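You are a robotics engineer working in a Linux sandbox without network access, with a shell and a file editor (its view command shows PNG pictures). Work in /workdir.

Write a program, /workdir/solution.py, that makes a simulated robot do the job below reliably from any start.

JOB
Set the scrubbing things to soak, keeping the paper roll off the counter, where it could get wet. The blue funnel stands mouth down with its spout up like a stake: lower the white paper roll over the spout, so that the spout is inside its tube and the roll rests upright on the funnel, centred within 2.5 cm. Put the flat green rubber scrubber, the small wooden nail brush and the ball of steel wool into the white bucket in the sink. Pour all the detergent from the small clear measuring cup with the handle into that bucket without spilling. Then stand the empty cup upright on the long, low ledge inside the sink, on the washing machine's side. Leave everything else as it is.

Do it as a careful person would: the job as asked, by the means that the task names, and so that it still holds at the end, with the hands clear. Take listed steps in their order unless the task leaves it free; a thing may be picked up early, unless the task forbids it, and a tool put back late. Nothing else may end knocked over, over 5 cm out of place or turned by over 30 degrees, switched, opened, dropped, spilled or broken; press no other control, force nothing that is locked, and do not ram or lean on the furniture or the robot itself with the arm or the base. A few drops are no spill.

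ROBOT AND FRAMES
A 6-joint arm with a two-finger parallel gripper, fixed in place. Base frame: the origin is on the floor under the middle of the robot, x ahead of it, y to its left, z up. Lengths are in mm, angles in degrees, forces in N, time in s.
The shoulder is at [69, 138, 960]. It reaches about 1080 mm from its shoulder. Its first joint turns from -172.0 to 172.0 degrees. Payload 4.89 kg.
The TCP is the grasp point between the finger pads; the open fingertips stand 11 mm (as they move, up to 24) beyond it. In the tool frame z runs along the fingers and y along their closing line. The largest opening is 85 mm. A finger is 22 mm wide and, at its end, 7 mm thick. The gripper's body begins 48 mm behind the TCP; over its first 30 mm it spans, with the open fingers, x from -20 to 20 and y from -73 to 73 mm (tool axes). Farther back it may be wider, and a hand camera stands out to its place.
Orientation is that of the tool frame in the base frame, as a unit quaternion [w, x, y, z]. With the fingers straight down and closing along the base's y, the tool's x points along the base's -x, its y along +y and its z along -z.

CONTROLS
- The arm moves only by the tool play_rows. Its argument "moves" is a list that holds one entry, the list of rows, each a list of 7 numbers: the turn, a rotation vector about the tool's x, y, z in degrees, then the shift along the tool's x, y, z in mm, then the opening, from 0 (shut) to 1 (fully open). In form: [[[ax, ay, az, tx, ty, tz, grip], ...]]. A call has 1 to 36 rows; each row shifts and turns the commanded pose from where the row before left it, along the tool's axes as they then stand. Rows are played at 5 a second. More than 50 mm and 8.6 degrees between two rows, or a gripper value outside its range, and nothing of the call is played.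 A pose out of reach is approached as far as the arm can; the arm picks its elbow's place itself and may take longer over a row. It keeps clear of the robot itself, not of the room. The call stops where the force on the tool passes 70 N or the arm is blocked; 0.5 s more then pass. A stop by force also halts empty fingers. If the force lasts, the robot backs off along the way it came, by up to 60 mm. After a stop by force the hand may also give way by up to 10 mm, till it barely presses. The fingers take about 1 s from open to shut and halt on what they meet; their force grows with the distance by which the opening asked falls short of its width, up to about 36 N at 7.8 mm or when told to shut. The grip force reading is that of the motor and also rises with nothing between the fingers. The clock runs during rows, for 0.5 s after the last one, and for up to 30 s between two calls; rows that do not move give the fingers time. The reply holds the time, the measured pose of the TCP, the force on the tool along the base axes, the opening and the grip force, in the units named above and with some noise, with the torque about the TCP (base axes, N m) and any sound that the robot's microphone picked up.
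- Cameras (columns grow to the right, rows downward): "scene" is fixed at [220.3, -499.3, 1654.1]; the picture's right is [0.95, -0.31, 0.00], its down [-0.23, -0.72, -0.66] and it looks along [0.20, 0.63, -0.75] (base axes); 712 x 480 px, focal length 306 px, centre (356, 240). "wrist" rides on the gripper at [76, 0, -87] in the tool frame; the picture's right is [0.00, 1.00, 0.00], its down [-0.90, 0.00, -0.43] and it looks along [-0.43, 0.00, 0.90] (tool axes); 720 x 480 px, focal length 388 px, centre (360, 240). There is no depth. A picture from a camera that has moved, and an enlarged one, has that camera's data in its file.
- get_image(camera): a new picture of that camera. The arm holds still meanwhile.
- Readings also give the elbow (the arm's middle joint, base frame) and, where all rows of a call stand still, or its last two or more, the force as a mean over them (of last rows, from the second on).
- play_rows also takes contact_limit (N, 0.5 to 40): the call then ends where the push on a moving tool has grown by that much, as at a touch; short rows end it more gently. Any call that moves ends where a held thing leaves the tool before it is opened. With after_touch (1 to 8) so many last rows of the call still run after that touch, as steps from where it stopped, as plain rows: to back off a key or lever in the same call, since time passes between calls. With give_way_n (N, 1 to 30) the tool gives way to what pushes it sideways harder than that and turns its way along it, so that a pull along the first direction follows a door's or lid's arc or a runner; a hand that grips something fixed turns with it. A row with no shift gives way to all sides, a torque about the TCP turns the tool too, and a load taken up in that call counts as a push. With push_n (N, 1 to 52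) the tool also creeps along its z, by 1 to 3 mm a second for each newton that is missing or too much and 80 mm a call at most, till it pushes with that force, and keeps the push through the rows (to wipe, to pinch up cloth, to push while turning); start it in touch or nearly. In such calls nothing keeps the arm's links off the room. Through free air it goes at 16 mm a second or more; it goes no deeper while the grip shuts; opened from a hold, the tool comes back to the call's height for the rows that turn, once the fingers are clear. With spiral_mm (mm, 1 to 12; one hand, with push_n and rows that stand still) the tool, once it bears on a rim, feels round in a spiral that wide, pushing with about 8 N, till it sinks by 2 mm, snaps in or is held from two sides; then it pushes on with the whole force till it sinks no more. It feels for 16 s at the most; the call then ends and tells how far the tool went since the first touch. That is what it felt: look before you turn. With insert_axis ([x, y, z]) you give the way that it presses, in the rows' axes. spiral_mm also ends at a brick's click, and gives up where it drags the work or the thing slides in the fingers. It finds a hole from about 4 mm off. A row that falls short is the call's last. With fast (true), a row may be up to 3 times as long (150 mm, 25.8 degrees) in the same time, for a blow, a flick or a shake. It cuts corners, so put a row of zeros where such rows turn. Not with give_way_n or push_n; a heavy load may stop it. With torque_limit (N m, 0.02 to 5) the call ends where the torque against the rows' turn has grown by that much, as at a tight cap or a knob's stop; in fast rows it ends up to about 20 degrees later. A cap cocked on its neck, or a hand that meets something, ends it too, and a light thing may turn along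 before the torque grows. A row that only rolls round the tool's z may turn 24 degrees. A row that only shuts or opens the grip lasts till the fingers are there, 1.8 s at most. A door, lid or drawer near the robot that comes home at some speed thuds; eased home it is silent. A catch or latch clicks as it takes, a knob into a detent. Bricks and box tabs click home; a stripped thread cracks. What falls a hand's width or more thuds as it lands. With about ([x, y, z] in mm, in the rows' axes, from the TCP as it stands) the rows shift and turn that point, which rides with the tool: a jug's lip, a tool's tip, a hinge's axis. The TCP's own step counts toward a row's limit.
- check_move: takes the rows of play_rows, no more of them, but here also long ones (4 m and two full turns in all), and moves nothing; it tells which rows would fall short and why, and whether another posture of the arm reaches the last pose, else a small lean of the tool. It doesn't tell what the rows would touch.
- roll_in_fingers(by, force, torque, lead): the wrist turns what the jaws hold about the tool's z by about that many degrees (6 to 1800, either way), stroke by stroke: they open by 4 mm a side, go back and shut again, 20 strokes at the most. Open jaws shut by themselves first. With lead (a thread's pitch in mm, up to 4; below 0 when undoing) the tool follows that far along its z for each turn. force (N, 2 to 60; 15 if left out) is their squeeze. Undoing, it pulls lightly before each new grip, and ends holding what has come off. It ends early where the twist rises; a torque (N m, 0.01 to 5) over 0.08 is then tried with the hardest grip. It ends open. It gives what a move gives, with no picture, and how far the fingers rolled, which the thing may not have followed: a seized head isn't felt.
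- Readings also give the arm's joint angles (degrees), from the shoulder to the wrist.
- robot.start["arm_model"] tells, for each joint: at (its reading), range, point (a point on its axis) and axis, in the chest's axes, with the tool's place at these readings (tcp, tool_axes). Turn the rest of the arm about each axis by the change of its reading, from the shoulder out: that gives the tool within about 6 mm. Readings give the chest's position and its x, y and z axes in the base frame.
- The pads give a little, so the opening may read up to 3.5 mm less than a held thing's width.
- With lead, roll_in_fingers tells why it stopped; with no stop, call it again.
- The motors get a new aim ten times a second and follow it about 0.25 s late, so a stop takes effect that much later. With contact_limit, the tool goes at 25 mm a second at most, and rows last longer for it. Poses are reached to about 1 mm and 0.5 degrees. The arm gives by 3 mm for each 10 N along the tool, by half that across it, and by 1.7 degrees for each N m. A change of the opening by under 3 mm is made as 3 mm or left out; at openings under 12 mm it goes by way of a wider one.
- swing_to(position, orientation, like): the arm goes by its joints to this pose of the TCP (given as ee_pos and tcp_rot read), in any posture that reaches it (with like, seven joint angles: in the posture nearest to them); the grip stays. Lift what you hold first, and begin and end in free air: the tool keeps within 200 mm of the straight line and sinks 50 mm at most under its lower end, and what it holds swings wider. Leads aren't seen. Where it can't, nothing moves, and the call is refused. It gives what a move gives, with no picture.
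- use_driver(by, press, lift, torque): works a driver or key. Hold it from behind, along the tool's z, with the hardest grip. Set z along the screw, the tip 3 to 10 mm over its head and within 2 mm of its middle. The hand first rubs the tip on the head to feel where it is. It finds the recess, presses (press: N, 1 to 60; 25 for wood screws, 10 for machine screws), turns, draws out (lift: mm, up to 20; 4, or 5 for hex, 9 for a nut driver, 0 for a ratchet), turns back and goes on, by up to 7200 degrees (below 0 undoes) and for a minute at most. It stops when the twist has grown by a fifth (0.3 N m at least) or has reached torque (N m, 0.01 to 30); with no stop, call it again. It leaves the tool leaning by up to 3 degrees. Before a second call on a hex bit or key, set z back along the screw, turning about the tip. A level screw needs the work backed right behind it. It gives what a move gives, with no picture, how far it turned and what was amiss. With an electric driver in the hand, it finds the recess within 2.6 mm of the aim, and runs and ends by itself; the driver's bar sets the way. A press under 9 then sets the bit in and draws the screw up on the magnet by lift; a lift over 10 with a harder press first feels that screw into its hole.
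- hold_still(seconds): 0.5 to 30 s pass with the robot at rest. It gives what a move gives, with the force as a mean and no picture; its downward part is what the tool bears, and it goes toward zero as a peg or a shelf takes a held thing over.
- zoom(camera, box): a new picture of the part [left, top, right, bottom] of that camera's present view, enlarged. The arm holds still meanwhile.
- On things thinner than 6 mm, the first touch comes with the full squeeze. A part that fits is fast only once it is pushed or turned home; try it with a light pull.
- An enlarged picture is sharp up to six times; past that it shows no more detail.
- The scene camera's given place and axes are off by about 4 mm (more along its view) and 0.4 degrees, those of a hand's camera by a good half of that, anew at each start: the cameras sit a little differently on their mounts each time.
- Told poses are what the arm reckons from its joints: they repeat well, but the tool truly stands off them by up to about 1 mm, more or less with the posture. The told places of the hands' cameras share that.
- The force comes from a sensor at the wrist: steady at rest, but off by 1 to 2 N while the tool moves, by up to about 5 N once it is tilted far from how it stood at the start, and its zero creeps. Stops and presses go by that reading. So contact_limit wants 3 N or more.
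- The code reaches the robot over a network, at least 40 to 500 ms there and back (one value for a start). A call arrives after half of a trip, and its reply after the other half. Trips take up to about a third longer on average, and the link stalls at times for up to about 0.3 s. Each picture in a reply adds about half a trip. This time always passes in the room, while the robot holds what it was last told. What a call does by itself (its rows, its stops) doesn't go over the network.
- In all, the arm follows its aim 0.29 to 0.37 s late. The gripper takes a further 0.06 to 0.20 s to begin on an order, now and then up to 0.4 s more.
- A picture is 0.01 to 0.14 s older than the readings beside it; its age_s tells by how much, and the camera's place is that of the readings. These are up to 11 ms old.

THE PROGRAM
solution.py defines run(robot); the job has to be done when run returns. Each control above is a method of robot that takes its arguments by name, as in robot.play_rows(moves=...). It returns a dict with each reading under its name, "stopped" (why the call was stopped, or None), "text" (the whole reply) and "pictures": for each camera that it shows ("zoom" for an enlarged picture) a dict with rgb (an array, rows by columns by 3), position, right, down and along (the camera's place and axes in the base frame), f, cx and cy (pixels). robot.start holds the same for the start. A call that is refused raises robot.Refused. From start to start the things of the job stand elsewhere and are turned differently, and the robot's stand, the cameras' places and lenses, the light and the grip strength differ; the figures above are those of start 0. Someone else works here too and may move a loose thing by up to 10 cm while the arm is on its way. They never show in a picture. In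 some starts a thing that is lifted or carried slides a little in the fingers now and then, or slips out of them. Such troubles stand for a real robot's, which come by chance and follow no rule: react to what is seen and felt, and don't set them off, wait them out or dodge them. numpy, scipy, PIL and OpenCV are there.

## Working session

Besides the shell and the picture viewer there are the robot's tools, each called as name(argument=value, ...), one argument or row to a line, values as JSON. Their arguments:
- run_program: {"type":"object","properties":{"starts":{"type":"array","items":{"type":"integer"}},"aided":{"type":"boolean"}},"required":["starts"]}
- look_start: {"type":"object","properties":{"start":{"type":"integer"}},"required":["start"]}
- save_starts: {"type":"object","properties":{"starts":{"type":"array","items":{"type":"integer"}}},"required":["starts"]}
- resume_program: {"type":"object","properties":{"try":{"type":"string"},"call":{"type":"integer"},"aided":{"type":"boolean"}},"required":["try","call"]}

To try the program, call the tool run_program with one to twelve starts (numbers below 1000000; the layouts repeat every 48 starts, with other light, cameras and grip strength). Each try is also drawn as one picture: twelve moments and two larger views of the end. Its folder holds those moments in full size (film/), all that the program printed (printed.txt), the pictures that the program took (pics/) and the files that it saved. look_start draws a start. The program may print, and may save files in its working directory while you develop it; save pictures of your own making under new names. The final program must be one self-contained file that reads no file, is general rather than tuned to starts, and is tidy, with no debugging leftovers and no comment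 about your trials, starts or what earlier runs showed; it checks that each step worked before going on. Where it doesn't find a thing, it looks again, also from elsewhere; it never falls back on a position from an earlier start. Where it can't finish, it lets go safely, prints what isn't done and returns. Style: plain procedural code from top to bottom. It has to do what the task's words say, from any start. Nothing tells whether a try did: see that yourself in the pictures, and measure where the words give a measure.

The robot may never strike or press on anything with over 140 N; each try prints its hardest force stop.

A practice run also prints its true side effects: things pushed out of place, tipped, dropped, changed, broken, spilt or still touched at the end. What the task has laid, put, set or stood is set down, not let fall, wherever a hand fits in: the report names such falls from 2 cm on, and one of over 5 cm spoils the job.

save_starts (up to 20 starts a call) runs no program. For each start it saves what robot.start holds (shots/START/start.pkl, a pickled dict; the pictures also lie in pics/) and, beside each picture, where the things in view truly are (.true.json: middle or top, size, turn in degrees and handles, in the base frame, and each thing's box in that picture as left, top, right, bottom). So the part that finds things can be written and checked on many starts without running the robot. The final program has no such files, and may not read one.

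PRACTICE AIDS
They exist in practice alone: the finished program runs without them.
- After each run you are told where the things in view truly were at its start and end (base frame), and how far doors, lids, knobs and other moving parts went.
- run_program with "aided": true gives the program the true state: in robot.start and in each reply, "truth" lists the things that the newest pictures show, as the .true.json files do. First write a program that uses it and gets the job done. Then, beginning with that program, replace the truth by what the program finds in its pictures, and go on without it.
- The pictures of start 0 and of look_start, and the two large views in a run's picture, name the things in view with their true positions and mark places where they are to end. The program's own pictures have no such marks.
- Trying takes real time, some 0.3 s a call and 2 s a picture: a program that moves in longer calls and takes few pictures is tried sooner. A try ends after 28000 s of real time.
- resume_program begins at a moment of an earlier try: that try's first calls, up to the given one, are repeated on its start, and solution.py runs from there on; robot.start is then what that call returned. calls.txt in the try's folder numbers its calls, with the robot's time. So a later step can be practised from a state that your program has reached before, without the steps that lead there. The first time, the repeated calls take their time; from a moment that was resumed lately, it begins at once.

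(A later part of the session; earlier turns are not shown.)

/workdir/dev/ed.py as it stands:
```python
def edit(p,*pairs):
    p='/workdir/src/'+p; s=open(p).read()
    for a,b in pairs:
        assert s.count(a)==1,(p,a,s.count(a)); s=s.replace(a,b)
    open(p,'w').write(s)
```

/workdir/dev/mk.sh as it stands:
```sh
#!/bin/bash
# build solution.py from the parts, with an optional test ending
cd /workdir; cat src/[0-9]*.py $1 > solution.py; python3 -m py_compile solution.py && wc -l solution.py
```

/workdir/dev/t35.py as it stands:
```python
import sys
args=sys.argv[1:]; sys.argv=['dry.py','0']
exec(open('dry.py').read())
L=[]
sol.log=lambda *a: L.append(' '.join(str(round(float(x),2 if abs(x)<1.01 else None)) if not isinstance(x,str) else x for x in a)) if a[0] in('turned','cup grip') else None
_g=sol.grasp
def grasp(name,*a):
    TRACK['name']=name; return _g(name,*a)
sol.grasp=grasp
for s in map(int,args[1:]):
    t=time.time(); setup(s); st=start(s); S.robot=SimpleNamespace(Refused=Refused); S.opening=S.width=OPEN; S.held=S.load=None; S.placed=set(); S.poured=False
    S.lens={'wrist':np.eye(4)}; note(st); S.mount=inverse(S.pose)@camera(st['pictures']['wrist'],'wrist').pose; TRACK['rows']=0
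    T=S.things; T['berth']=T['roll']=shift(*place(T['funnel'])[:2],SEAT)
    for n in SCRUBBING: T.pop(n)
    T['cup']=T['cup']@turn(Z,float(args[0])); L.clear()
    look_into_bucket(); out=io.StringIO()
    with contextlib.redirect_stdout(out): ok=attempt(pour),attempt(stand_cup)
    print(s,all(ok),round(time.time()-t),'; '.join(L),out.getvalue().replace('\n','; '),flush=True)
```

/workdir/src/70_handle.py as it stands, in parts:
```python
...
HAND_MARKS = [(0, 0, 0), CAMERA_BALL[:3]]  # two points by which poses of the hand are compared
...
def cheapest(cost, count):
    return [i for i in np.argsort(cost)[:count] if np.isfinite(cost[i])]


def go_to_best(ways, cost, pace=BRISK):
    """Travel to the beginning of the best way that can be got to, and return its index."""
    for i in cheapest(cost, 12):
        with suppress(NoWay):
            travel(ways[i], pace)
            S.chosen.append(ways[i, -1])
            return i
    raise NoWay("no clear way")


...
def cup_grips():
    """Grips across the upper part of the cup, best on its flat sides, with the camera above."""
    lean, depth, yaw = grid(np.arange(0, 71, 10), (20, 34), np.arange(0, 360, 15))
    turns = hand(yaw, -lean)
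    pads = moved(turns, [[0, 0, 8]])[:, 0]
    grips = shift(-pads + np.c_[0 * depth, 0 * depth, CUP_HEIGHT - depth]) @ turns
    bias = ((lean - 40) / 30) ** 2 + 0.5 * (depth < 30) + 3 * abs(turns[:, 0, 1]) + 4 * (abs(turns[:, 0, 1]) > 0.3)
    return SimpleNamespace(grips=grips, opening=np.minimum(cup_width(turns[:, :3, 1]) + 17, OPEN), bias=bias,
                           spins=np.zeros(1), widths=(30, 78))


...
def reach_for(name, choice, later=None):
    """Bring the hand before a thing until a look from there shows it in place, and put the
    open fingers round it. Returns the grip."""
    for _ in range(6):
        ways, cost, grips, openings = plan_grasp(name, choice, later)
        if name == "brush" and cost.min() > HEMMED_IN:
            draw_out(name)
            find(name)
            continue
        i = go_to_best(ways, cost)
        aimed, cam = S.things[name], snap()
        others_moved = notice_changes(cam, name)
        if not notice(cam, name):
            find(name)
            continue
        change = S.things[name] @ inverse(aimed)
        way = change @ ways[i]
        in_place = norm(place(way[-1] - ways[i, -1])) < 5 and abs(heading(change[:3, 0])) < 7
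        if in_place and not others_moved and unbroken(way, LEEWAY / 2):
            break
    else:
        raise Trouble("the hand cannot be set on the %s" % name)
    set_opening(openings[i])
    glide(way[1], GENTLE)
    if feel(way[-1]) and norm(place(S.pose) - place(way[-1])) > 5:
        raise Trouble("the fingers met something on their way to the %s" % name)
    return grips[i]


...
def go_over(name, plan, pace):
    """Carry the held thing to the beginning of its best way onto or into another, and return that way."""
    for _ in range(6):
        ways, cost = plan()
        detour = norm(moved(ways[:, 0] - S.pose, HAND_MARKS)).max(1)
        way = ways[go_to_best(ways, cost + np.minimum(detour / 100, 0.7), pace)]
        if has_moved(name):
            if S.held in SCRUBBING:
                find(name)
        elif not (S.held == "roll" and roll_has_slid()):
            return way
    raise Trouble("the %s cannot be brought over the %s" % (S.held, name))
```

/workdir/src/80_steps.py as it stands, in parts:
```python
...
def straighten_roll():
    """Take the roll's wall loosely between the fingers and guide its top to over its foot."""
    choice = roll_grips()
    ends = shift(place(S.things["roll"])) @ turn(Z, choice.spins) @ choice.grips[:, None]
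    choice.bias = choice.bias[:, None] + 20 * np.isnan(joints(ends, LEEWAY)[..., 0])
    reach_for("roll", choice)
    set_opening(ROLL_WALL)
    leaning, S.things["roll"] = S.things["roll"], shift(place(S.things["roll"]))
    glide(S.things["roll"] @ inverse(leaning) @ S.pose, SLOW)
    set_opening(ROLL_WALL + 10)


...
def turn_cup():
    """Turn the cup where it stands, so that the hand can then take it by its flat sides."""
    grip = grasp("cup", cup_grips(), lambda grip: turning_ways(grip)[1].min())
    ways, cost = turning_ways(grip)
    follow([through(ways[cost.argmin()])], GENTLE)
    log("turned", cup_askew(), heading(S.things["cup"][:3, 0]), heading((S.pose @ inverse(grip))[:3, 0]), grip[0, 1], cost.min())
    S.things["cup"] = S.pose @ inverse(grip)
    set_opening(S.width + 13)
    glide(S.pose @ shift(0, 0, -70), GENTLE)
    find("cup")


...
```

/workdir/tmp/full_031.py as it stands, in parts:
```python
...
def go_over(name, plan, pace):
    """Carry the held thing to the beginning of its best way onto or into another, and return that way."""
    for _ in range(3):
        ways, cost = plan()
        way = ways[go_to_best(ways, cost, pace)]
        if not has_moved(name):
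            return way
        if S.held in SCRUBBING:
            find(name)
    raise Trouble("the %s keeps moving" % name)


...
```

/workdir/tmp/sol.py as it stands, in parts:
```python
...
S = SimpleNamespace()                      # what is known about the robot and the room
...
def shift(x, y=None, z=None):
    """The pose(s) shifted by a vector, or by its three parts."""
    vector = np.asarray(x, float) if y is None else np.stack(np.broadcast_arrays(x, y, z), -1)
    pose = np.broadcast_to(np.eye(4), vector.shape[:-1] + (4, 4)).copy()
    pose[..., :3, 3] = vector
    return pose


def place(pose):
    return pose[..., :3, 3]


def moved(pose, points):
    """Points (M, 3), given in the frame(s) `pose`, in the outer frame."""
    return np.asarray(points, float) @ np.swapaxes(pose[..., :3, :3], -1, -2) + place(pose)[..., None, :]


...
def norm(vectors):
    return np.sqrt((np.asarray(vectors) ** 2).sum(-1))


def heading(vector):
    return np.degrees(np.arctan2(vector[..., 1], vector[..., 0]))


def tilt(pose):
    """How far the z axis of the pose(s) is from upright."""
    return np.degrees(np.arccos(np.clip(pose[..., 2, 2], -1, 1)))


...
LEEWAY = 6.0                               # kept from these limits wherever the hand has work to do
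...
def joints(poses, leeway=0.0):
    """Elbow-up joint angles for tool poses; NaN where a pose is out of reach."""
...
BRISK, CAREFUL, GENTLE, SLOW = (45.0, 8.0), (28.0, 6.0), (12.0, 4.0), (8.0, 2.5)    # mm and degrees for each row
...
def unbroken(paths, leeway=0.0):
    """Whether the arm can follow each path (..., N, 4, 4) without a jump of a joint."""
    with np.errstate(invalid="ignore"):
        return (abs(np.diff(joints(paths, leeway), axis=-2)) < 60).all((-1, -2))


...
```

```bash
cd /workdir/dev && python3 - <<'E'
from ed import edit
edit('70_handle.py',
('''    bias = ((lean - 40) / 30) ** 2 + 0.5 * (depth < 30) + 3 * abs(turns[:, 0, 1]) + 4 * (abs(turns[:, 0, 1]) > 0.3)
''','''    askew = abs(turns[:, 0, 1])                              # from low down and askew the wall hides the detergent
    bias = ((lean - 40) / 30) ** 2 + 0.5 * (depth < 30) + 3 * askew + (askew > 0.3) * (4 + np.maximum(lean - 50, 0) / 3)
'''),
('''def go_to_best(ways, cost, pace=BRISK):
    """Travel to the beginning of the best way that can be got to, and return its index."""
    for i in cheapest(cost, 12):
''','''def go_to_best(ways, cost, pace=BRISK):
    """Travel to the beginning of the best way that can be got to, and return its index."""
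    detour = norm(moved(ways[:, 0] - S.pose, HAND_MARKS)).max(1)
    for i in cheapest(cost + np.minimum(detour / 100, 0.7), 12):
'''),
('''        detour = norm(moved(ways[:, 0] - S.pose, HAND_MARKS)).max(1)
        way = ways[go_to_best(ways, cost + np.minimum(detour / 100, 0.7), pace)]
''','''        way = ways[go_to_best(ways, cost, pace)]
'''),
('''    for _ in range(6):
        ways, cost, grips, openings''','''    for slack in range(6):
        ways, cost, grips, openings'''),
('''in_place = norm(place(way[-1] - ways[i, -1])) < 5 and abs(heading(change[:3, 0])) < 7''',
 '''in_place = norm(place(way[-1] - ways[i, -1])) < 5 + slack / 2 and abs(heading(change[:3, 0])) < 7 + slack'''))
edit('80_steps.py',('grip[0, 1], cost.min())','grip[0, 1], 180 - tilt(grip), cost.min())'))
E
export OMP_NUM_THREADS=1; (timeout 550 python3 t35.py 0 9 21 33 3 15 27 1 5 6 12 18 24 30 > ../tmp/a.txt 2>&1 &  timeout 550 python3 t35.py 20 9 21 33 3 15 27 2 7 8 14 20 26 32 > ../tmp/b.txt 2>&1; wait); cat ../tmp/a.txt; echo; cat ../tmp/b.txt
```

```text
9 True 5 turned -57 -43 -100 0.71 50 0.0; cup grip 0.0 40 
21 True 5 turned -68 -32 -83 0.87 40 3; cup grip 0.26 40 
33 True 6 turned -90 170 125 -0.26 20 8; turned -45 125 80 -0.5 40 0.03; cup grip -0.26 40 
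3 True 5 turned -50 130 80 -0.5 40 0.0; cup grip -0.0 40 
15 True 5 cup grip -0.26 40 
27 True 3 cup grip -0.0 40 
1 True 3 cup grip 0.26 40 
5 True 6 turned -40 -60 -100 0.26 50 1; cup grip 0.0 50 
6 True 13 cup grip -0.0 40 
12 True 4 cup grip -0.0 40 
18 True 7 cup grip 0.26 40 
24 True 5 turned 68 12 80 0.5 20 0.0; cup grip -0.26 40 
30 True 9 cup grip 0.26 40 

9 True 5 turned -77 -23 -81 0.26 10 4; cup grip 0.26 40 
21 True 9 turned -88 -12 -56 0.97 40 7; turned -44 -56 -100 0.71 30 0.5; cup grip 0.0 40 
33 True 4 turned 70 -170 -118 -0.5 40 3; cup grip 0.0 40 
3 True 6 turned -70 150 97 -0.87 30 3; cup grip -0.0 40 
15 True 8 cup grip 0.26 40 
27 True 3 cup grip -0.26 40 
2 True 5 turned 77 -177 -100 -0.5 40 1.0; cup grip -0.26 40 
7 True 4 cup grip 0.0 40 
8 True 3 cup grip 0.26 40 
14 True 4 cup grip 0.26 40 
20 True 7 turned 84 176 -100 -0.97 40 2; cup grip 0.0 40 
26 True 7 turned 67 13 80 0.5 50 1.0; cup grip -0.0 40 
32 True 12 turned -74 154 117 -0.26 20 7; turned -37 117 80 -0.5 20 0.0; cup grip -0.26 40 
```

```bash
cd /workdir/dev && python3 - <<'E'
from ed import edit
edit('80_steps.py',
('''    choice.bias = choice.bias[:, None] + 20 * np.isnan(joints(ends, LEEWAY)[..., 0])
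''','''    choice.bias = choice.bias[:, None] + 20 * ~unbroken(ends[:, :, None] @ shift(0, 0, [0, -70]), LEEWAY)
'''))
E
./mk.sh; export OMP_NUM_THREADS=1; (timeout 550 python3 dry.py 0 0 2 4 6 8 10 12 14 16 18 20 22 24 26 28 30 32 34 > ../tmp/a.txt 2>&1 &  timeout 550 python3 dry.py 0 1 3 5 7 9 11 13 15 17 19 21 23 25 27 29 31 33 35 > ../tmp/b.txt 2>&1; wait); cat ../tmp/a.txt ../tmp/b.txt | cut -c1-150
```

```text
1584 solution.py
0 0 rows 659 cpu 19 
0 2 rows 718 cpu 14 
0 4 rows 863 cpu 16 
0 6 rows 651 cpu 22 
0 8 rows 676 cpu 10 
0 10 rows 667 cpu 11 
0 12 rows 833 cpu 11 drawn
0 14 rows 770 cpu 12 
0 16 rows 744 cpu 18 
0 18 rows 716 cpu 12 
0 20 rows 824 cpu 10 drawn
0 22 rows 779 cpu 12 
0 24 rows 763 cpu 9 
0 26 rows 729 cpu 8 
0 28 rows 722 cpu 13 
0 30 rows 882 cpu 13 drawn
0 32 rows 794 cpu 10 
0 34 rows 650 cpu 8 
0 1 rows 681 cpu 10 
0 3 rows 717 cpu 13 
0 5 rows 731 cpu 13 
0 7 rows 773 cpu 15 
0 9 rows 812 cpu 12 
0 11 rows 782 cpu 19 
0 13 rows 745 cpu 10 
0 15 rows 724 cpu 11 
0 17 rows 712 cpu 19 
0 19 rows 860 cpu 14 
0 21 rows 783 cpu 10 
0 23 rows 666 cpu 9 
0 25 rows 705 cpu 11 
0 27 rows 915 cpu 8 drawn
0 29 rows 674 cpu 6 
0 31 rows 849 cpu 10 
0 33 rows 849 cpu 9 
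0 35 rows 724 cpu 9 
```

```bash
cd /workdir/runs && python3 - <<'E'
import glob,collections,os
d=collections.defaultdict(list)
for r in sorted(glob.glob('0*_start*')):
    n,s=r.split('_start'); 
    if int(n)>=28: d[int(s)%48].append(f'{int(n)}:{s}')
for k in range(48): print(k,' '.join(d[k]),end=' | ')
E
```

```text
0 28:0 47:0 | 1 37:1 | 2 29:2 30:2 | 3 45:51 | 4  | 5 37:5 38:5 39:5 40:5 44:5 | 6 45:54 | 7  | 8  | 9 31:9 36:9 37:9 40:9 44:9 45:57 45:9 46:9 47:9 | 10  | 11 29:11 31:59 | 12 31:12 45:60 47:60 | 13  | 14  | 15 31:15 35:15 37:15 40:15 45:63 | 16  | 17  | 18 45:66 | 19  | 20 29:20 | 21 37:21 40:21 44:21 47:21 47:69 | 22  | 23  | 24 37:24 40:24 47:72 | 25  | 26  | 27 31:27 | 28  | 29  | 30 31:30 32:30 33:30 34:30 37:30 40:30 41:30 42:30 43:30 44:30 45:30 | 31  | 32  | 33 47:33 47:81 | 34  | 35  | 36  | 37  | 38  | 39  | 40  | 41  | 42  | 43  | 44  | 45  | 46  | 47  | 
```

run_program(
  starts=[100,103,104,106,109,110,112,113,115,118,119,121],
  aided=true,
)

```text
start 100: the program ran to its end; ended at 434 s after 161 calls; force stops 0; side effects: none; picture: runs/048_start100/film.png
truly, at the start (base frame, mm): kitchen roll middle [630.0, -45.0, 1029.0], turned -169.0 degrees; funnel middle [786.0, 137.0, 976.0], turned 140.0 degrees; silicone scrubber middle [488.0, 763.0, 935.0], turned -45.0 degrees; bucket middle [457.0, 466.0, 751.0], turned -39.0 degrees; nail brush middle [95.0, 489.0, 931.0], turned -52.0 degrees; steel scourer middle [185.0, 588.0, 931.0], turned -36.0 degrees; measuring cup middle [383.0, 806.0, 957.0], turned 12.0 degrees; sink ledge top [642.0, 206.0, 828.0], turned -45.0 degrees
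truly, at the end (base frame, mm): kitchen roll middle [793.0, 131.0, 1086.0], turned -168.0 degrees; funnel middle [787.0, 138.0, 976.0], turned 140.0 degrees; silicone scrubber middle [395.0, 457.0, 633.0], turned -158.0 degrees; bucket middle [457.0, 466.0, 751.0], turned -39.0 degrees; nail brush middle [460.0, 553.0, 643.0], turned -54.0 degrees; steel scourer middle [473.0, 445.0, 643.0], turned 41.0 degrees; measuring cup middle [634.0, 215.0, 871.0], turned 93.0 degrees; sink ledge top [642.0, 206.0, 828.0], turned -45.0 degrees; swivel spout middle [585.0, 567.0, 1019.0], turned to 35.5 degrees (shut -35.0, open 60.0); bucket handle middle [563.0, 380.0, 886.0], turned to -0.0 degrees (shut 0.0, open 164.0); cold tap handle middle [637.0, 602.0, 969.0], turned to 0.0 degrees (shut 0.0, open 80.0); hand soap pump middle [752.0, 344.0, 976.0], slid to -0.0 (shut 0.0, open 9.0)
truly, parts that move: hand soap pump slides from 0 (shut) to 9 (open) mm: -0 at the start, -0 to -0 on the way, -0 at the end; castile soap pump slides from 0 (shut) to 9 (open) mm: -0 at the start, -0 to -0 on the way, -0 at the end; swivel spout turns from -35 (shut) to 60 (open) degrees: 35.5 at the start, 35.5 to 35.5 on the way, 35.5 at the end; cold tap handle turns from 0 (shut) to 80 (open) degrees: 0 at the start, 0 to 0 on the way, 0 at the end; bucket handle turns from 0 (shut) to 164 (open) degrees: -0 at the start, -0 to -0 on the way, -0 at the end; hot tap handle turns from 0 (shut) to 80 (open) degrees: 0 at the start, 0 to 0 on the way, 0 at the end; soil level dial turns from 0 (shut) to 114 (open) degrees: 76 at the start, 76 to 76 on the way, 76 at the end; wash temperature dial turns from 0 (shut) to 114 (open) degrees: 76 at the start, 76 to 76 on the way, 76 at the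 end
  . trace 0.74 [0 5 1] 1.0
  . trace 0.73 [-2 -4 -1] 0.64
  . held 0.65 [ 2 -5 -1  1 -1 -1] 0.82
  .    true tilt 0 errs [-1  2  2] [ 1 -1  0] lean 12
  . held 0.66 [15 -4 -1  0 -1 -2] 5.0
  .    true tilt 5 errs [-7  3  1] [0 1 0] lean 12
  . held 0.69 [ 0  0  0  0 -1  0] 2.0
  .    true tilt 2 errs [0 1 0] [0 1 0] lean 9
  . roll touch 8.0 0.0 0.0
  . trace 0.83 [-3 -2  2] 0.31
  . roll off [-3 -1 57] 0.31
  .    true tilt 1 errs [0 0 0] lean 9
  . SLID scrubber [ 8 10 -2] 15 15.0
  . scrubber touch -1.0 limit 18
  . scrubber in bucket 0.92 [ -7  -1 -12]
  . brush touch 0.79 limit 22
  . brush in bucket 0.41 [ 59 -13 -10]
  . wool touch -2.0 limit 14
  . wool in bucket 0.69 [ -1   1 -17]
  . turned -66.0 146.0 80.0 0.0 10.0 1.0
  . MOVED cup [240 606 957] [210 590 957]
  . cup grip 0.26 40.0
  . cup left 0.0
  . cup touch -4.0 limit 30
  . MOVED cup [ 33 282 867] [  1  10 871]
  . cup stands 0.7 0.7 0.68

start 103: the program ran to its end; ended at 387 s after 142 calls; force stops 0; side effects: none; picture: runs/048_start103/film.png
truly, at the start (base frame, mm): kitchen roll middle [546.0, -352.0, 1029.0], turned 35.0 degrees; funnel middle [731.0, -353.0, 976.0], turned -87.0 degrees; silicone scrubber middle [935.0, 294.0, 935.0], turned -90.0 degrees; bucket middle [703.0, 79.0, 751.0], turned -84.0 degrees; nail brush middle [503.0, 353.0, 931.0], turned 19.0 degrees; steel scourer middle [642.0, 426.0, 931.0], turned -130.0 degrees; measuring cup middle [876.0, 419.0, 957.0], turned -139.0 degrees; sink ledge top [650.0, -208.0, 828.0], turned -90.0 degrees; night light middle [714.0, 480.0, 1216.0], turned 0.0 degrees
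truly, at the end (base frame, mm): kitchen roll middle [732.0, -350.0, 1085.0], turned 33.0 degrees; funnel middle [733.0, -357.0, 976.0], turned -87.0 degrees; silicone scrubber middle [657.0, 118.0, 633.0], turned 155.0 degrees; bucket middle [703.0, 79.0, 751.0], turned -84.0 degrees; nail brush middle [717.0, 67.0, 643.0], turned -93.0 degrees; steel scourer middle [650.0, 132.0, 657.0], turned 24.0 degrees; measuring cup middle [653.0, -197.0, 871.0], turned 44.0 degrees; sink ledge top [650.0, -208.0, 828.0], turned -90.0 degrees; swivel spout middle [864.0, 87.0, 1019.0], turned to 35.5 degrees (shut -35.0, open 60.0); bucket handle middle [717.0, -56.0, 886.0], turned to -0.0 degrees (shut 0.0, open 164.0); cold tap handle middle [927.0, 75.0, 969.0], turned to 0.0 degrees (shut 0.0, open 80.0)
truly, parts that move: hand soap pump slides from 0 (shut) to 9 (open) mm: -0 at the start, -0 to -0 on the way, -0 at the end; castile soap pump slides from 0 (shut) to 9 (open) mm: -0 at the start, -0 to -0 on the way, -0 at the end; swivel spout turns from -35 (shut) to 60 (open) degrees: 35.5 at the start, 35.5 to 35.5 on the way, 35.5 at the end; cold tap handle turns from 0 (shut) to 80 (open) degrees: 0 at the start, 0 to 0 on the way, 0 at the end; bucket handle turns from 0 (shut) to 164 (open) degrees: -0 at the start, -0 to -0 on the way, -0 at the end; hot tap handle turns from 0 (shut) to 80 (open) degrees: 0 at the start, 0 to 0 on the way, 0 at the end; soil level dial turns from 0 (shut) to 114 (open) degrees: 76 at the start, 76 to 76 on the way, 76 at the end; wash temperature dial turns from 0 (shut) to 114 (open) degrees: 76 at the start, 76 to 76 on the way, 76 at the end
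  . trace 0.7 [-10 -14   2] 4.0
  . trace 0.77 [ 0 -1 -1] 0.14
  . held 0.57 [ 1 -5  0  1  0  0] 1.0
  .    true tilt 1 errs [-1  1  1] [ 0 -1  1] lean 12
  . held 0.64 [ 0 -7  0  1  0  0] 3.0
  .    true tilt 3 errs [-1  2  1] [-1 -1  1] lean 12
  . roll touch 8.0 0.0 0.0
  . trace 0.79 [-1 -3  2] 2.0
  . roll off [ 0 -4 57] 2.0
  .    true tilt 1 errs [-1  1  1] lean 12
  . SLID scrubber [-4 -9  0] 13 13.0
  . scrubber touch -3.0 limit 24
  . scrubber in bucket 0.93 [ -2   0 -11]
  . brush touch -6.0 limit 18
  . brush in bucket 0.88 [-3  3 -4]
  . wool touch -2.0 limit 20
  . wool in bucket 0.43 [  7   4 -22]
  . cup grip 0.0 40.0
  . cup left 0.0
  . cup touch -4.0 limit 30
  . MOVED cup [ 29 326 866] [  3  11 871]
  . cup stands 0.7 0.47 0.73

start 104: the program ran to its end; ended at 367 s after 141 calls; force stops 0; side effects: none; picture: runs/048_start104/film.png
truly, at the start (base frame, mm): kitchen roll middle [481.0, -352.0, 1029.0], turned 80.0 degrees; funnel middle [851.0, -335.0, 976.0], turned -159.0 degrees; silicone scrubber middle [885.0, 294.0, 935.0], turned -90.0 degrees; bucket middle [653.0, 98.0, 751.0], turned -84.0 degrees; nail brush middle [466.0, 384.0, 931.0], turned -169.0 degrees; steel scourer middle [661.0, 433.0, 931.0], turned -70.0 degrees; measuring cup middle [852.0, 441.0, 957.0], turned -94.0 degrees; sink ledge top [600.0, -208.0, 828.0], turned -90.0 degrees
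truly, at the end (base frame, mm): kitchen roll middle [864.0, -332.0, 1085.0], turned -160.0 degrees; funnel middle [852.0, -339.0, 976.0], turned -159.0 degrees; silicone scrubber middle [613.0, 69.0, 633.0], turned 157.0 degrees; bucket middle [653.0, 98.0, 751.0], turned -84.0 degrees; nail brush middle [609.0, 177.0, 643.0], turned -124.0 degrees; steel scourer middle [658.0, 65.0, 654.0], turned 83.0 degrees; measuring cup middle [599.0, -199.0, 871.0], turned 136.0 degrees; sink ledge top [600.0, -208.0, 828.0], turned -90.0 degrees; swivel spout middle [814.0, 87.0, 1019.0], turned to 35.5 degrees (shut -35.0, open 60.0); bucket handle middle [667.0, -37.0, 886.0], turned to -0.0 degrees (shut 0.0, open 164.0); cold tap handle middle [877.0, 75.0, 969.0], turned to 0.0 degrees (shut 0.0, open 80.0); hand soap pump middle [775.0, -196.0, 976.0], slid to -0.0 (shut 0.0, open 9.0)
truly, parts that move: hand soap pump slides from 0 (shut) to 9 (open) mm: -0 at the start, -0 to -0 on the way, -0 at the end; castile soap pump slides from 0 (shut) to 9 (open) mm: -0 at the start, -0 to -0 on the way, -0 at the end; soil level dial turns from 0 (shut) to 114 (open) degrees: 76 at the start, 76 to 76 on the way, 76 at the end; swivel spout turns from -35 (shut) to 60 (open) degrees: 35.5 at the start, 35.5 to 35.5 on the way, 35.5 at the end; cold tap handle turns from 0 (shut) to 80 (open) degrees: 0 at the start, 0 to 0 on the way, 0 at the end; bucket handle turns from 0 (shut) to 164 (open) degrees: -0 at the start, -0 to -0 on the way, -0 at the end; hot tap handle turns from 0 (shut) to 80 (open) degrees: 0 at the start, 0 to 0 on the way, 0 at the end; wash temperature dial turns from 0 (shut) to 114 (open) degrees: 76 at the start, 76 to 76 on the way, 76 at the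 end
  . trace 0.68 [ 1 -8  1] 2.0
  . trace 0.68 [-1  2 -2] 0.45
  . held 0.56 [-2 -4 -2  0 -1 -2] 0.58
  .    true tilt 0 errs [0 2 0] [-1  0 -1] lean 35
  . held 0.62 [-2 -7 -2  0 -2 -2] 3.0
  .    true tilt 2 errs [0 3 0] [ 0 -2 -2] lean 35
  . roll touch 7.0 0.0 0.0
  . trace 0.76 [-3 -5  0] 2.0
  . roll off [-3 -5 55] 2.0
  .    true tilt 2 errs [-2  0 -1] lean 35
  . SLID scrubber [ -3 -10  -1] 7 7.0
  . scrubber touch -5.0 limit 18
  . scrubber in bucket 0.93 [-3 -4 -5]
  . brush touch -3.0 limit 30
  . brush in bucket 0.9 [  3  -4 -10]
  . wool touch -0.97 limit 26
  . wool in bucket 0.56 [  6  -4 -22]
  . cup grip 0.0 40.0
  . cup left 0.0
  . cup touch -3.0 limit 30
  . MOVED cup [ 54 346 866] [ -2   9 871]
  . cup stands 0.61 0.6 0.61

start 106: the program ran to its end; ended at 356 s after 143 calls; force stops 0; side effects: none; picture: runs/048_start106/film.png
truly, at the start (base frame, mm): kitchen roll middle [585.0, 19.0, 1029.0], turned -38.0 degrees; funnel middle [787.0, 157.0, 976.0], turned -139.0 degrees; silicone scrubber middle [453.0, 798.0, 935.0], turned -45.0 degrees; bucket middle [429.0, 470.0, 751.0], turned -39.0 degrees; nail brush middle [105.0, 585.0, 931.0], turned -30.0 degrees; steel scourer middle [175.0, 655.0, 931.0], turned 44.0 degrees; measuring cup middle [202.0, 759.0, 957.0], turned 99.0 degrees; sink ledge top [607.0, 242.0, 828.0], turned -45.0 degrees; night light middle [165.0, 774.0, 1216.0], turned 45.0 degrees
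truly, at the end (base frame, mm): kitchen roll middle [800.0, 167.0, 1086.0], turned -37.0 degrees; funnel middle [794.0, 155.0, 976.0], turned -139.0 degrees; silicone scrubber middle [370.0, 466.0, 633.0], turned -162.0 degrees; bucket middle [429.0, 470.0, 751.0], turned -39.0 degrees; nail brush middle [415.0, 572.0, 643.0], turned -36.0 degrees; steel scourer middle [445.0, 454.0, 643.0], turned -12.0 degrees; measuring cup middle [602.0, 251.0, 871.0], turned -86.0 degrees; sink ledge top [607.0, 242.0, 828.0], turned -45.0 degrees; swivel spout middle [549.0, 602.0, 1019.0], turned to 35.5 degrees (shut -35.0, open 60.0); bucket handle middle [535.0, 384.0, 886.0], turned to -0.0 degrees (shut 0.0, open 164.0); night light middle [165.0, 774.0, 1216.0], turned 45.0 degrees; cold tap handle middle [602.0, 638.0, 969.0], turned to 0.0 degrees (shut 0.0, open 80.0)
truly, parts that move: hand soap pump slides from 0 (shut) to 9 (open) mm: -0 at the start, -0 to -0 on the way, -0 at the end; castile soap pump slides from 0 (shut) to 9 (open) mm: -0 at the start, -0 to -0 on the way, -0 at the end; swivel spout turns from -35 (shut) to 60 (open) degrees: 35.5 at the start, 35.5 to 35.5 on the way, 35.5 at the end; cold tap handle turns from 0 (shut) to 80 (open) degrees: 0 at the start, 0 to 0 on the way, 0 at the end; bucket handle turns from 0 (shut) to 164 (open) degrees: -0 at the start, -0 to -0 on the way, -0 at the end; hot tap handle turns from 0 (shut) to 80 (open) degrees: 0 at the start, 0 to 0 on the way, 0 at the end; soil level dial turns from 0 (shut) to 114 (open) degrees: 76 at the start, 76 to 76 on the way, 76 at the end; wash temperature dial turns from 0 (shut) to 114 (open) degrees: 76 at the start, 76 to 76 on the way, 76 at the end
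  . trace 0.78 [ -1 -22   2] 6.0
  . trace 0.76 [-2 -2 -1] 0.42
  . held 0.58 [ 3 -7  2 -1 -1  1] 1.0
  .    true tilt 1 errs [-3  2 -1] [-2 -2  0] lean 12
  . held 0.57 [ 4 -6  1 -1 -1  1] 3.0
  .    true tilt 2 errs [-4  1 -1] [-3 -2  0] lean 12
  . roll touch 6.0 0.0 0.0
  . trace 0.73 [ 2 -8  2] 3.0
  . roll off [ 1 -7 57] 3.0
  .    true tilt 3 errs [-1 -1  0] lean 12
  . SLID scrubber [  0 -10   0] 12 12.0
  . scrubber touch -3.0 limit 24
  . scrubber in bucket 0.94 [  1   1 -10]
  . MOVED brush [-113  598  931] [-176  592  931]
  . brush touch -8.0 limit 28
  . brush in bucket 0.87 [  6   6 -12]
  . wool touch -2.0 limit 16
  . wool in bucket 0.56 [ -5  -1 -15]
  . cup grip 0.26 40.0
  . MOVED brush [ 40 364 653] [ 97 370 643]
  . cup left 0.0
  . cup touch -3.0 limit 30
  . MOVED cup [ 34 326 866] [  3  11 871]
  . cup stands 0.78 0.77 0.78

start 109: the program ran to its end; ended at 396 s after 142 calls; force stops 0; side effects: none; picture: runs/048_start109/film.png
truly, at the start (base frame, mm): kitchen roll middle [448.0, -392.0, 1029.0], turned 89.0 degrees; funnel middle [738.0, -358.0, 976.0], turned -62.0 degrees; silicone scrubber middle [885.0, 294.0, 935.0], turned -90.0 degrees; bucket middle [653.0, 106.0, 751.0], turned -84.0 degrees; nail brush middle [465.0, 442.0, 931.0], turned 21.0 degrees; steel scourer middle [586.0, 416.0, 931.0], turned -163.0 degrees; measuring cup middle [686.0, 446.0, 957.0], turned -56.0 degrees; sink ledge top [600.0, -208.0, 828.0], turned -90.0 degrees; night light middle [664.0, 480.0, 1216.0], turned 0.0 degrees
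truly, at the end (base frame, mm): kitchen roll middle [736.0, -347.0, 1086.0], turned 76.0 degrees; funnel middle [748.0, -356.0, 976.0], turned -62.0 degrees; silicone scrubber middle [615.0, 79.0, 633.0], turned 156.0 degrees; bucket middle [653.0, 106.0, 751.0], turned -84.0 degrees; nail brush middle [602.0, 187.0, 643.0], turned 134.0 degrees; steel scourer middle [659.0, 74.0, 654.0], turned 2.0 degrees; measuring cup middle [597.0, -197.0, 871.0], turned 132.0 degrees; sink ledge top [600.0, -208.0, 828.0], turned -90.0 degrees; swivel spout middle [814.0, 87.0, 1019.0], turned to 35.5 degrees (shut -35.0, open 60.0); bucket handle middle [667.0, -29.0, 886.0], turned to -0.0 degrees (shut 0.0, open 164.0); night light middle [664.0, 480.0, 1216.0], turned 0.0 degrees; cold tap handle middle [877.0, 75.0, 969.0], turned to 0.0 degrees (shut 0.0, open 80.0); hand soap pump middle [775.0, -188.0, 976.0], slid to -0.0 (shut 0.0, open 9.0)
truly, parts that move: hand soap pump slides from 0 (shut) to 9 (open) mm: -0 at the start, -0 to -0 on the way, -0 at the end; castile soap pump slides from 0 (shut) to 9 (open) mm: -0 at the start, -0 to -0 on the way, -0 at the end; swivel spout turns from -35 (shut) to 60 (open) degrees: 35.5 at the start, 35.5 to 35.5 on the way, 35.5 at the end; cold tap handle turns from 0 (shut) to 80 (open) degrees: 0 at the start, 0 to 0 on the way, 0 at the end; bucket handle turns from 0 (shut) to 164 (open) degrees: -0 at the start, -0 to -0 on the way, -0 at the end; hot tap handle turns from 0 (shut) to 80 (open) degrees: 0 at the start, 0 to 0 on the way, 0 at the end; soil level dial turns from 0 (shut) to 114 (open) degrees: 76 at the start, 76 to 76 on the way, 76 at the end; wash temperature dial turns from 0 (shut) to 114 (open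) degrees: 76 at the start, 76 to 76 on the way, 76 at the end
  . trace 0.62 [  3 -26   4] 7.0
  . trace 0.62 [-2 -3 -3] 0.52
  . held 0.47 [ 9 -1 -1  3  0 -1] 1.0
  .    true tilt 1 errs [-2  0  0] [ 4  0 -1] lean 24
  . held 0.59 [ 5 -1  0  0 -1  0] 2.0
  .    true tilt 2 errs [-4  0  0] [-1 -1  0] lean 24
  . roll touch 8.0 0.0 0.0
  . trace 0.69 [6 0 2] 3.0
  . roll off [ 5  2 57] 3.0
  .    true tilt 3 errs [-1 -1 -1] lean 24
  . SLID scrubber [ 0 -9  0] 7 7.0
  . scrubber touch -5.0 limit 22
  . scrubber in bucket 0.94 [-1 -2 -5]
  . brush touch -6.0 limit 30
  . brush in bucket 0.92 [-10   2 -13]
  . wool touch -2.0 limit 28
  . wool in bucket 0.51 [  1 -10 -21]
  . cup grip -0.26 40.0
  . cup left 0.0
  . cup touch -3.0 limit 30
  . MOVED cup [ 54 354 866] [ -3  10 871]
  . cup stands 0.66 0.65 0.65

start 110: the program ran to its end; ended at 450 s after 158 calls; force stops 0; side effects: none; picture: runs/048_start110/film.png
truly, at the start (base frame, mm): kitchen roll middle [494.0, -342.0, 1029.0], turned 109.0 degrees; funnel middle [669.0, -362.0, 976.0], turned 91.0 degrees; silicone scrubber middle [935.0, 294.0, 935.0], turned -90.0 degrees; bucket middle [703.0, 93.0, 751.0], turned -84.0 degrees; nail brush middle [445.0, 395.0, 931.0], turned 132.0 degrees; steel scourer middle [663.0, 440.0, 931.0], turned 161.0 degrees; measuring cup middle [812.0, 409.0, 957.0], turned -1.0 degrees; sink ledge top [650.0, -208.0, 828.0], turned -90.0 degrees
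truly, at the end (base frame, mm): kitchen roll middle [663.0, -371.0, 1086.0], turned 108.0 degrees; funnel middle [668.0, -362.0, 976.0], turned 91.0 degrees; silicone scrubber middle [654.0, 131.0, 633.0], turned 154.0 degrees; bucket middle [703.0, 93.0, 751.0], turned -84.0 degrees; nail brush middle [730.0, 146.0, 643.0], turned 87.0 degrees; steel scourer middle [707.0, 65.0, 643.0], turned -54.0 degrees; measuring cup middle [649.0, -197.0, 871.0], turned -149.0 degrees; sink ledge top [650.0, -208.0, 828.0], turned -90.0 degrees; swivel spout middle [864.0, 87.0, 1019.0], turned to 35.5 degrees (shut -35.0, open 60.0); bucket handle middle [717.0, -42.0, 886.0], turned to -0.0 degrees (shut 0.0, open 164.0); cold tap handle middle [927.0, 75.0, 969.0], turned to 0.0 degrees (shut 0.0, open 80.0)
truly, parts that move: hand soap pump slides from 0 (shut) to 9 (open) mm: -0 at the start, -0 to -0 on the way, -0 at the end; castile soap pump slides from 0 (shut) to 9 (open) mm: -0 at the start, -0 to -0 on the way, -0 at the end; swivel spout turns from -35 (shut) to 60 (open) degrees: 35.5 at the start, 35.5 to 35.5 on the way, 35.5 at the end; cold tap handle turns from 0 (shut) to 80 (open) degrees: 0 at the start, 0 to 0 on the way, 0 at the end; bucket handle turns from 0 (shut) to 164 (open) degrees: -0 at the start, -0 to -0 on the way, -0 at the end; hot tap handle turns from 0 (shut) to 80 (open) degrees: 0 at the start, 0 to 0 on the way, 0 at the end; soil level dial turns from 0 (shut) to 114 (open) degrees: 76 at the start, 76 to 76 on the way, 76 at the end; wash temperature dial turns from 0 (shut) to 114 (open) degrees: 76 at the start, 76 to 76 on the way, 76 at the end
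  . trace 0.7 [-7 -8  0] 2.0
  . trace 0.68 [3 0 1] 0.34
  . held 0.49 [ 2  3 -3  3  3 -3] 0.22
  .    true tilt 0 errs [1 0 2] [ 3  3 -2] lean 0
  . held 0.49 [ 2  2 -4  3  4 -4] 2.0
  .    true tilt 2 errs [0 0 2] [ 3  3 -2] lean 2
  . roll touch 10.0 0.0 0.0
  . trace 0.73 [3 0 3] 2.0
  . roll off [ 2 -1 58] 2.0
  .    true tilt 2 errs [0 1 1] lean 1
  . SLID scrubber [-4 -9 -2] 4 5.0
  . scrubber touch -3.0 limit 24
  . scrubber in bucket 0.9 [ 0 -4 -3]
  . brush touch 2.0 limit 22
  . brush in bucket 0.48 [ 25   2 -12]
  . wool touch 1.0 limit 16
  . wool in bucket 0.62 [-4 -3 -8]
  . turned 82.0 178.0 -100.0 -0.71 30.0 0.0
trouble: a move was cut short: the arm did not get there
  . cup grip 0.0 50.0
  . cup left 0.0
  . cup touch -3.0 limit 30
  . cup stands 0.69 0.61 0.66

start 112: the program ran to its end; ended at 415 s after 160 calls; force stops 0; side effects: none; picture: runs/048_start112/film.png
truly, at the start (base frame, mm): kitchen roll middle [425.0, -361.0, 1029.0], turned 67.0 degrees; funnel middle [613.0, -362.0, 976.0], turned -124.0 degrees; silicone scrubber middle [885.0, 294.0, 935.0], turned -90.0 degrees; bucket middle [653.0, 79.0, 751.0], turned -84.0 degrees; nail brush middle [425.0, 370.0, 931.0], turned 129.0 degrees; steel scourer middle [592.0, 417.0, 931.0], turned 22.0 degrees; measuring cup middle [769.0, 411.0, 957.0], turned 12.0 degrees; sink ledge top [600.0, -208.0, 828.0], turned -90.0 degrees
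truly, at the end (base frame, mm): kitchen roll middle [622.0, -355.0, 1086.0], turned 68.0 degrees; funnel middle [613.0, -362.0, 976.0], turned -124.0 degrees; silicone scrubber middle [611.0, 118.0, 633.0], turned 154.0 degrees; bucket middle [653.0, 79.0, 751.0], turned -84.0 degrees; nail brush middle [661.0, 151.0, 654.0], turned 92.0 degrees; steel scourer middle [620.0, 51.0, 643.0], turned 171.0 degrees; measuring cup middle [604.0, -192.0, 871.0], turned -149.0 degrees; sink ledge top [600.0, -208.0, 828.0], turned -90.0 degrees; swivel spout middle [814.0, 87.0, 1019.0], turned to 35.5 degrees (shut -35.0, open 60.0); bucket handle middle [667.0, -56.0, 886.0], turned to -0.0 degrees (shut 0.0, open 164.0); cold tap handle middle [877.0, 75.0, 969.0], turned to 0.0 degrees (shut 0.0, open 80.0)
truly, parts that move: hand soap pump slides from 0 (shut) to 9 (open) mm: -0 at the start, -0 to -0 on the way, -0 at the end; castile soap pump slides from 0 (shut) to 9 (open) mm: -0 at the start, -0 to -0 on the way, -0 at the end; swivel spout turns from -35 (shut) to 60 (open) degrees: 35.5 at the start, 35.5 to 35.5 on the way, 35.5 at the end; cold tap handle turns from 0 (shut) to 80 (open) degrees: 0 at the start, 0 to 0 on the way, 0 at the end; bucket handle turns from 0 (shut) to 164 (open) degrees: -0 at the start, -0 to -0 on the way, -0 at the end; hot tap handle turns from 0 (shut) to 80 (open) degrees: 0 at the start, 0 to 0 on the way, 0 at the end; soil level dial turns from 0 (shut) to 114 (open) degrees: 76 at the start, 76 to 76 on the way, 76 at the end; wash temperature dial turns from 0 (shut) to 114 (open) degrees: 76 at the start, 76 to 76 on the way, 76 at the end
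  . trace 0.73 [-13  -2   3] 4.0
  . trace 0.62 [-3 -5 -1] 1.0
  . held 0.46 [-3 -3  0  0 -3  0] 0.52
  .    true tilt 0 errs [0 0 2] [-2 -2  2] lean 0
  . held 0.46 [-12  11   1  -1  -2   0] 3.0
  .    true tilt 2 errs [0 0 2] [-6  4  2] lean 2
  . roll touch 9.0 0.0 0.0
  . trace 0.73 [-3 -3  4] 2.0
  . roll off [-4 -2 59] 2.0
  .    true tilt 1 errs [-1 -2  2] lean 2
  . SLID scrubber [-1 -9 -1] 12 13.0
  . scrubber touch -3.0 limit 28
  . scrubber in bucket 0.94 [  1  -3 -11]
  . MOVED brush [-178  578  931] [-98 602 931]
  . brush touch -8.0 limit 30
  . brush in bucket 0.87 [  9   5 -13]
  . wool touch -3.0 limit 20
  . wool in bucket 0.54 [  3  -6 -12]
  . turned 69.0 -169.0 -100.0 -0.5 20.0 0.0
  . cup grip 0.0 50.0
  . cup left 0.0
  . cup touch -5.0 limit 30
  . cup stands 0.69 0.35 0.66

start 113: the program ran to its end; ended at 369 s after 142 calls; force stops 0; side effects: none; picture: runs/048_start113/film.png
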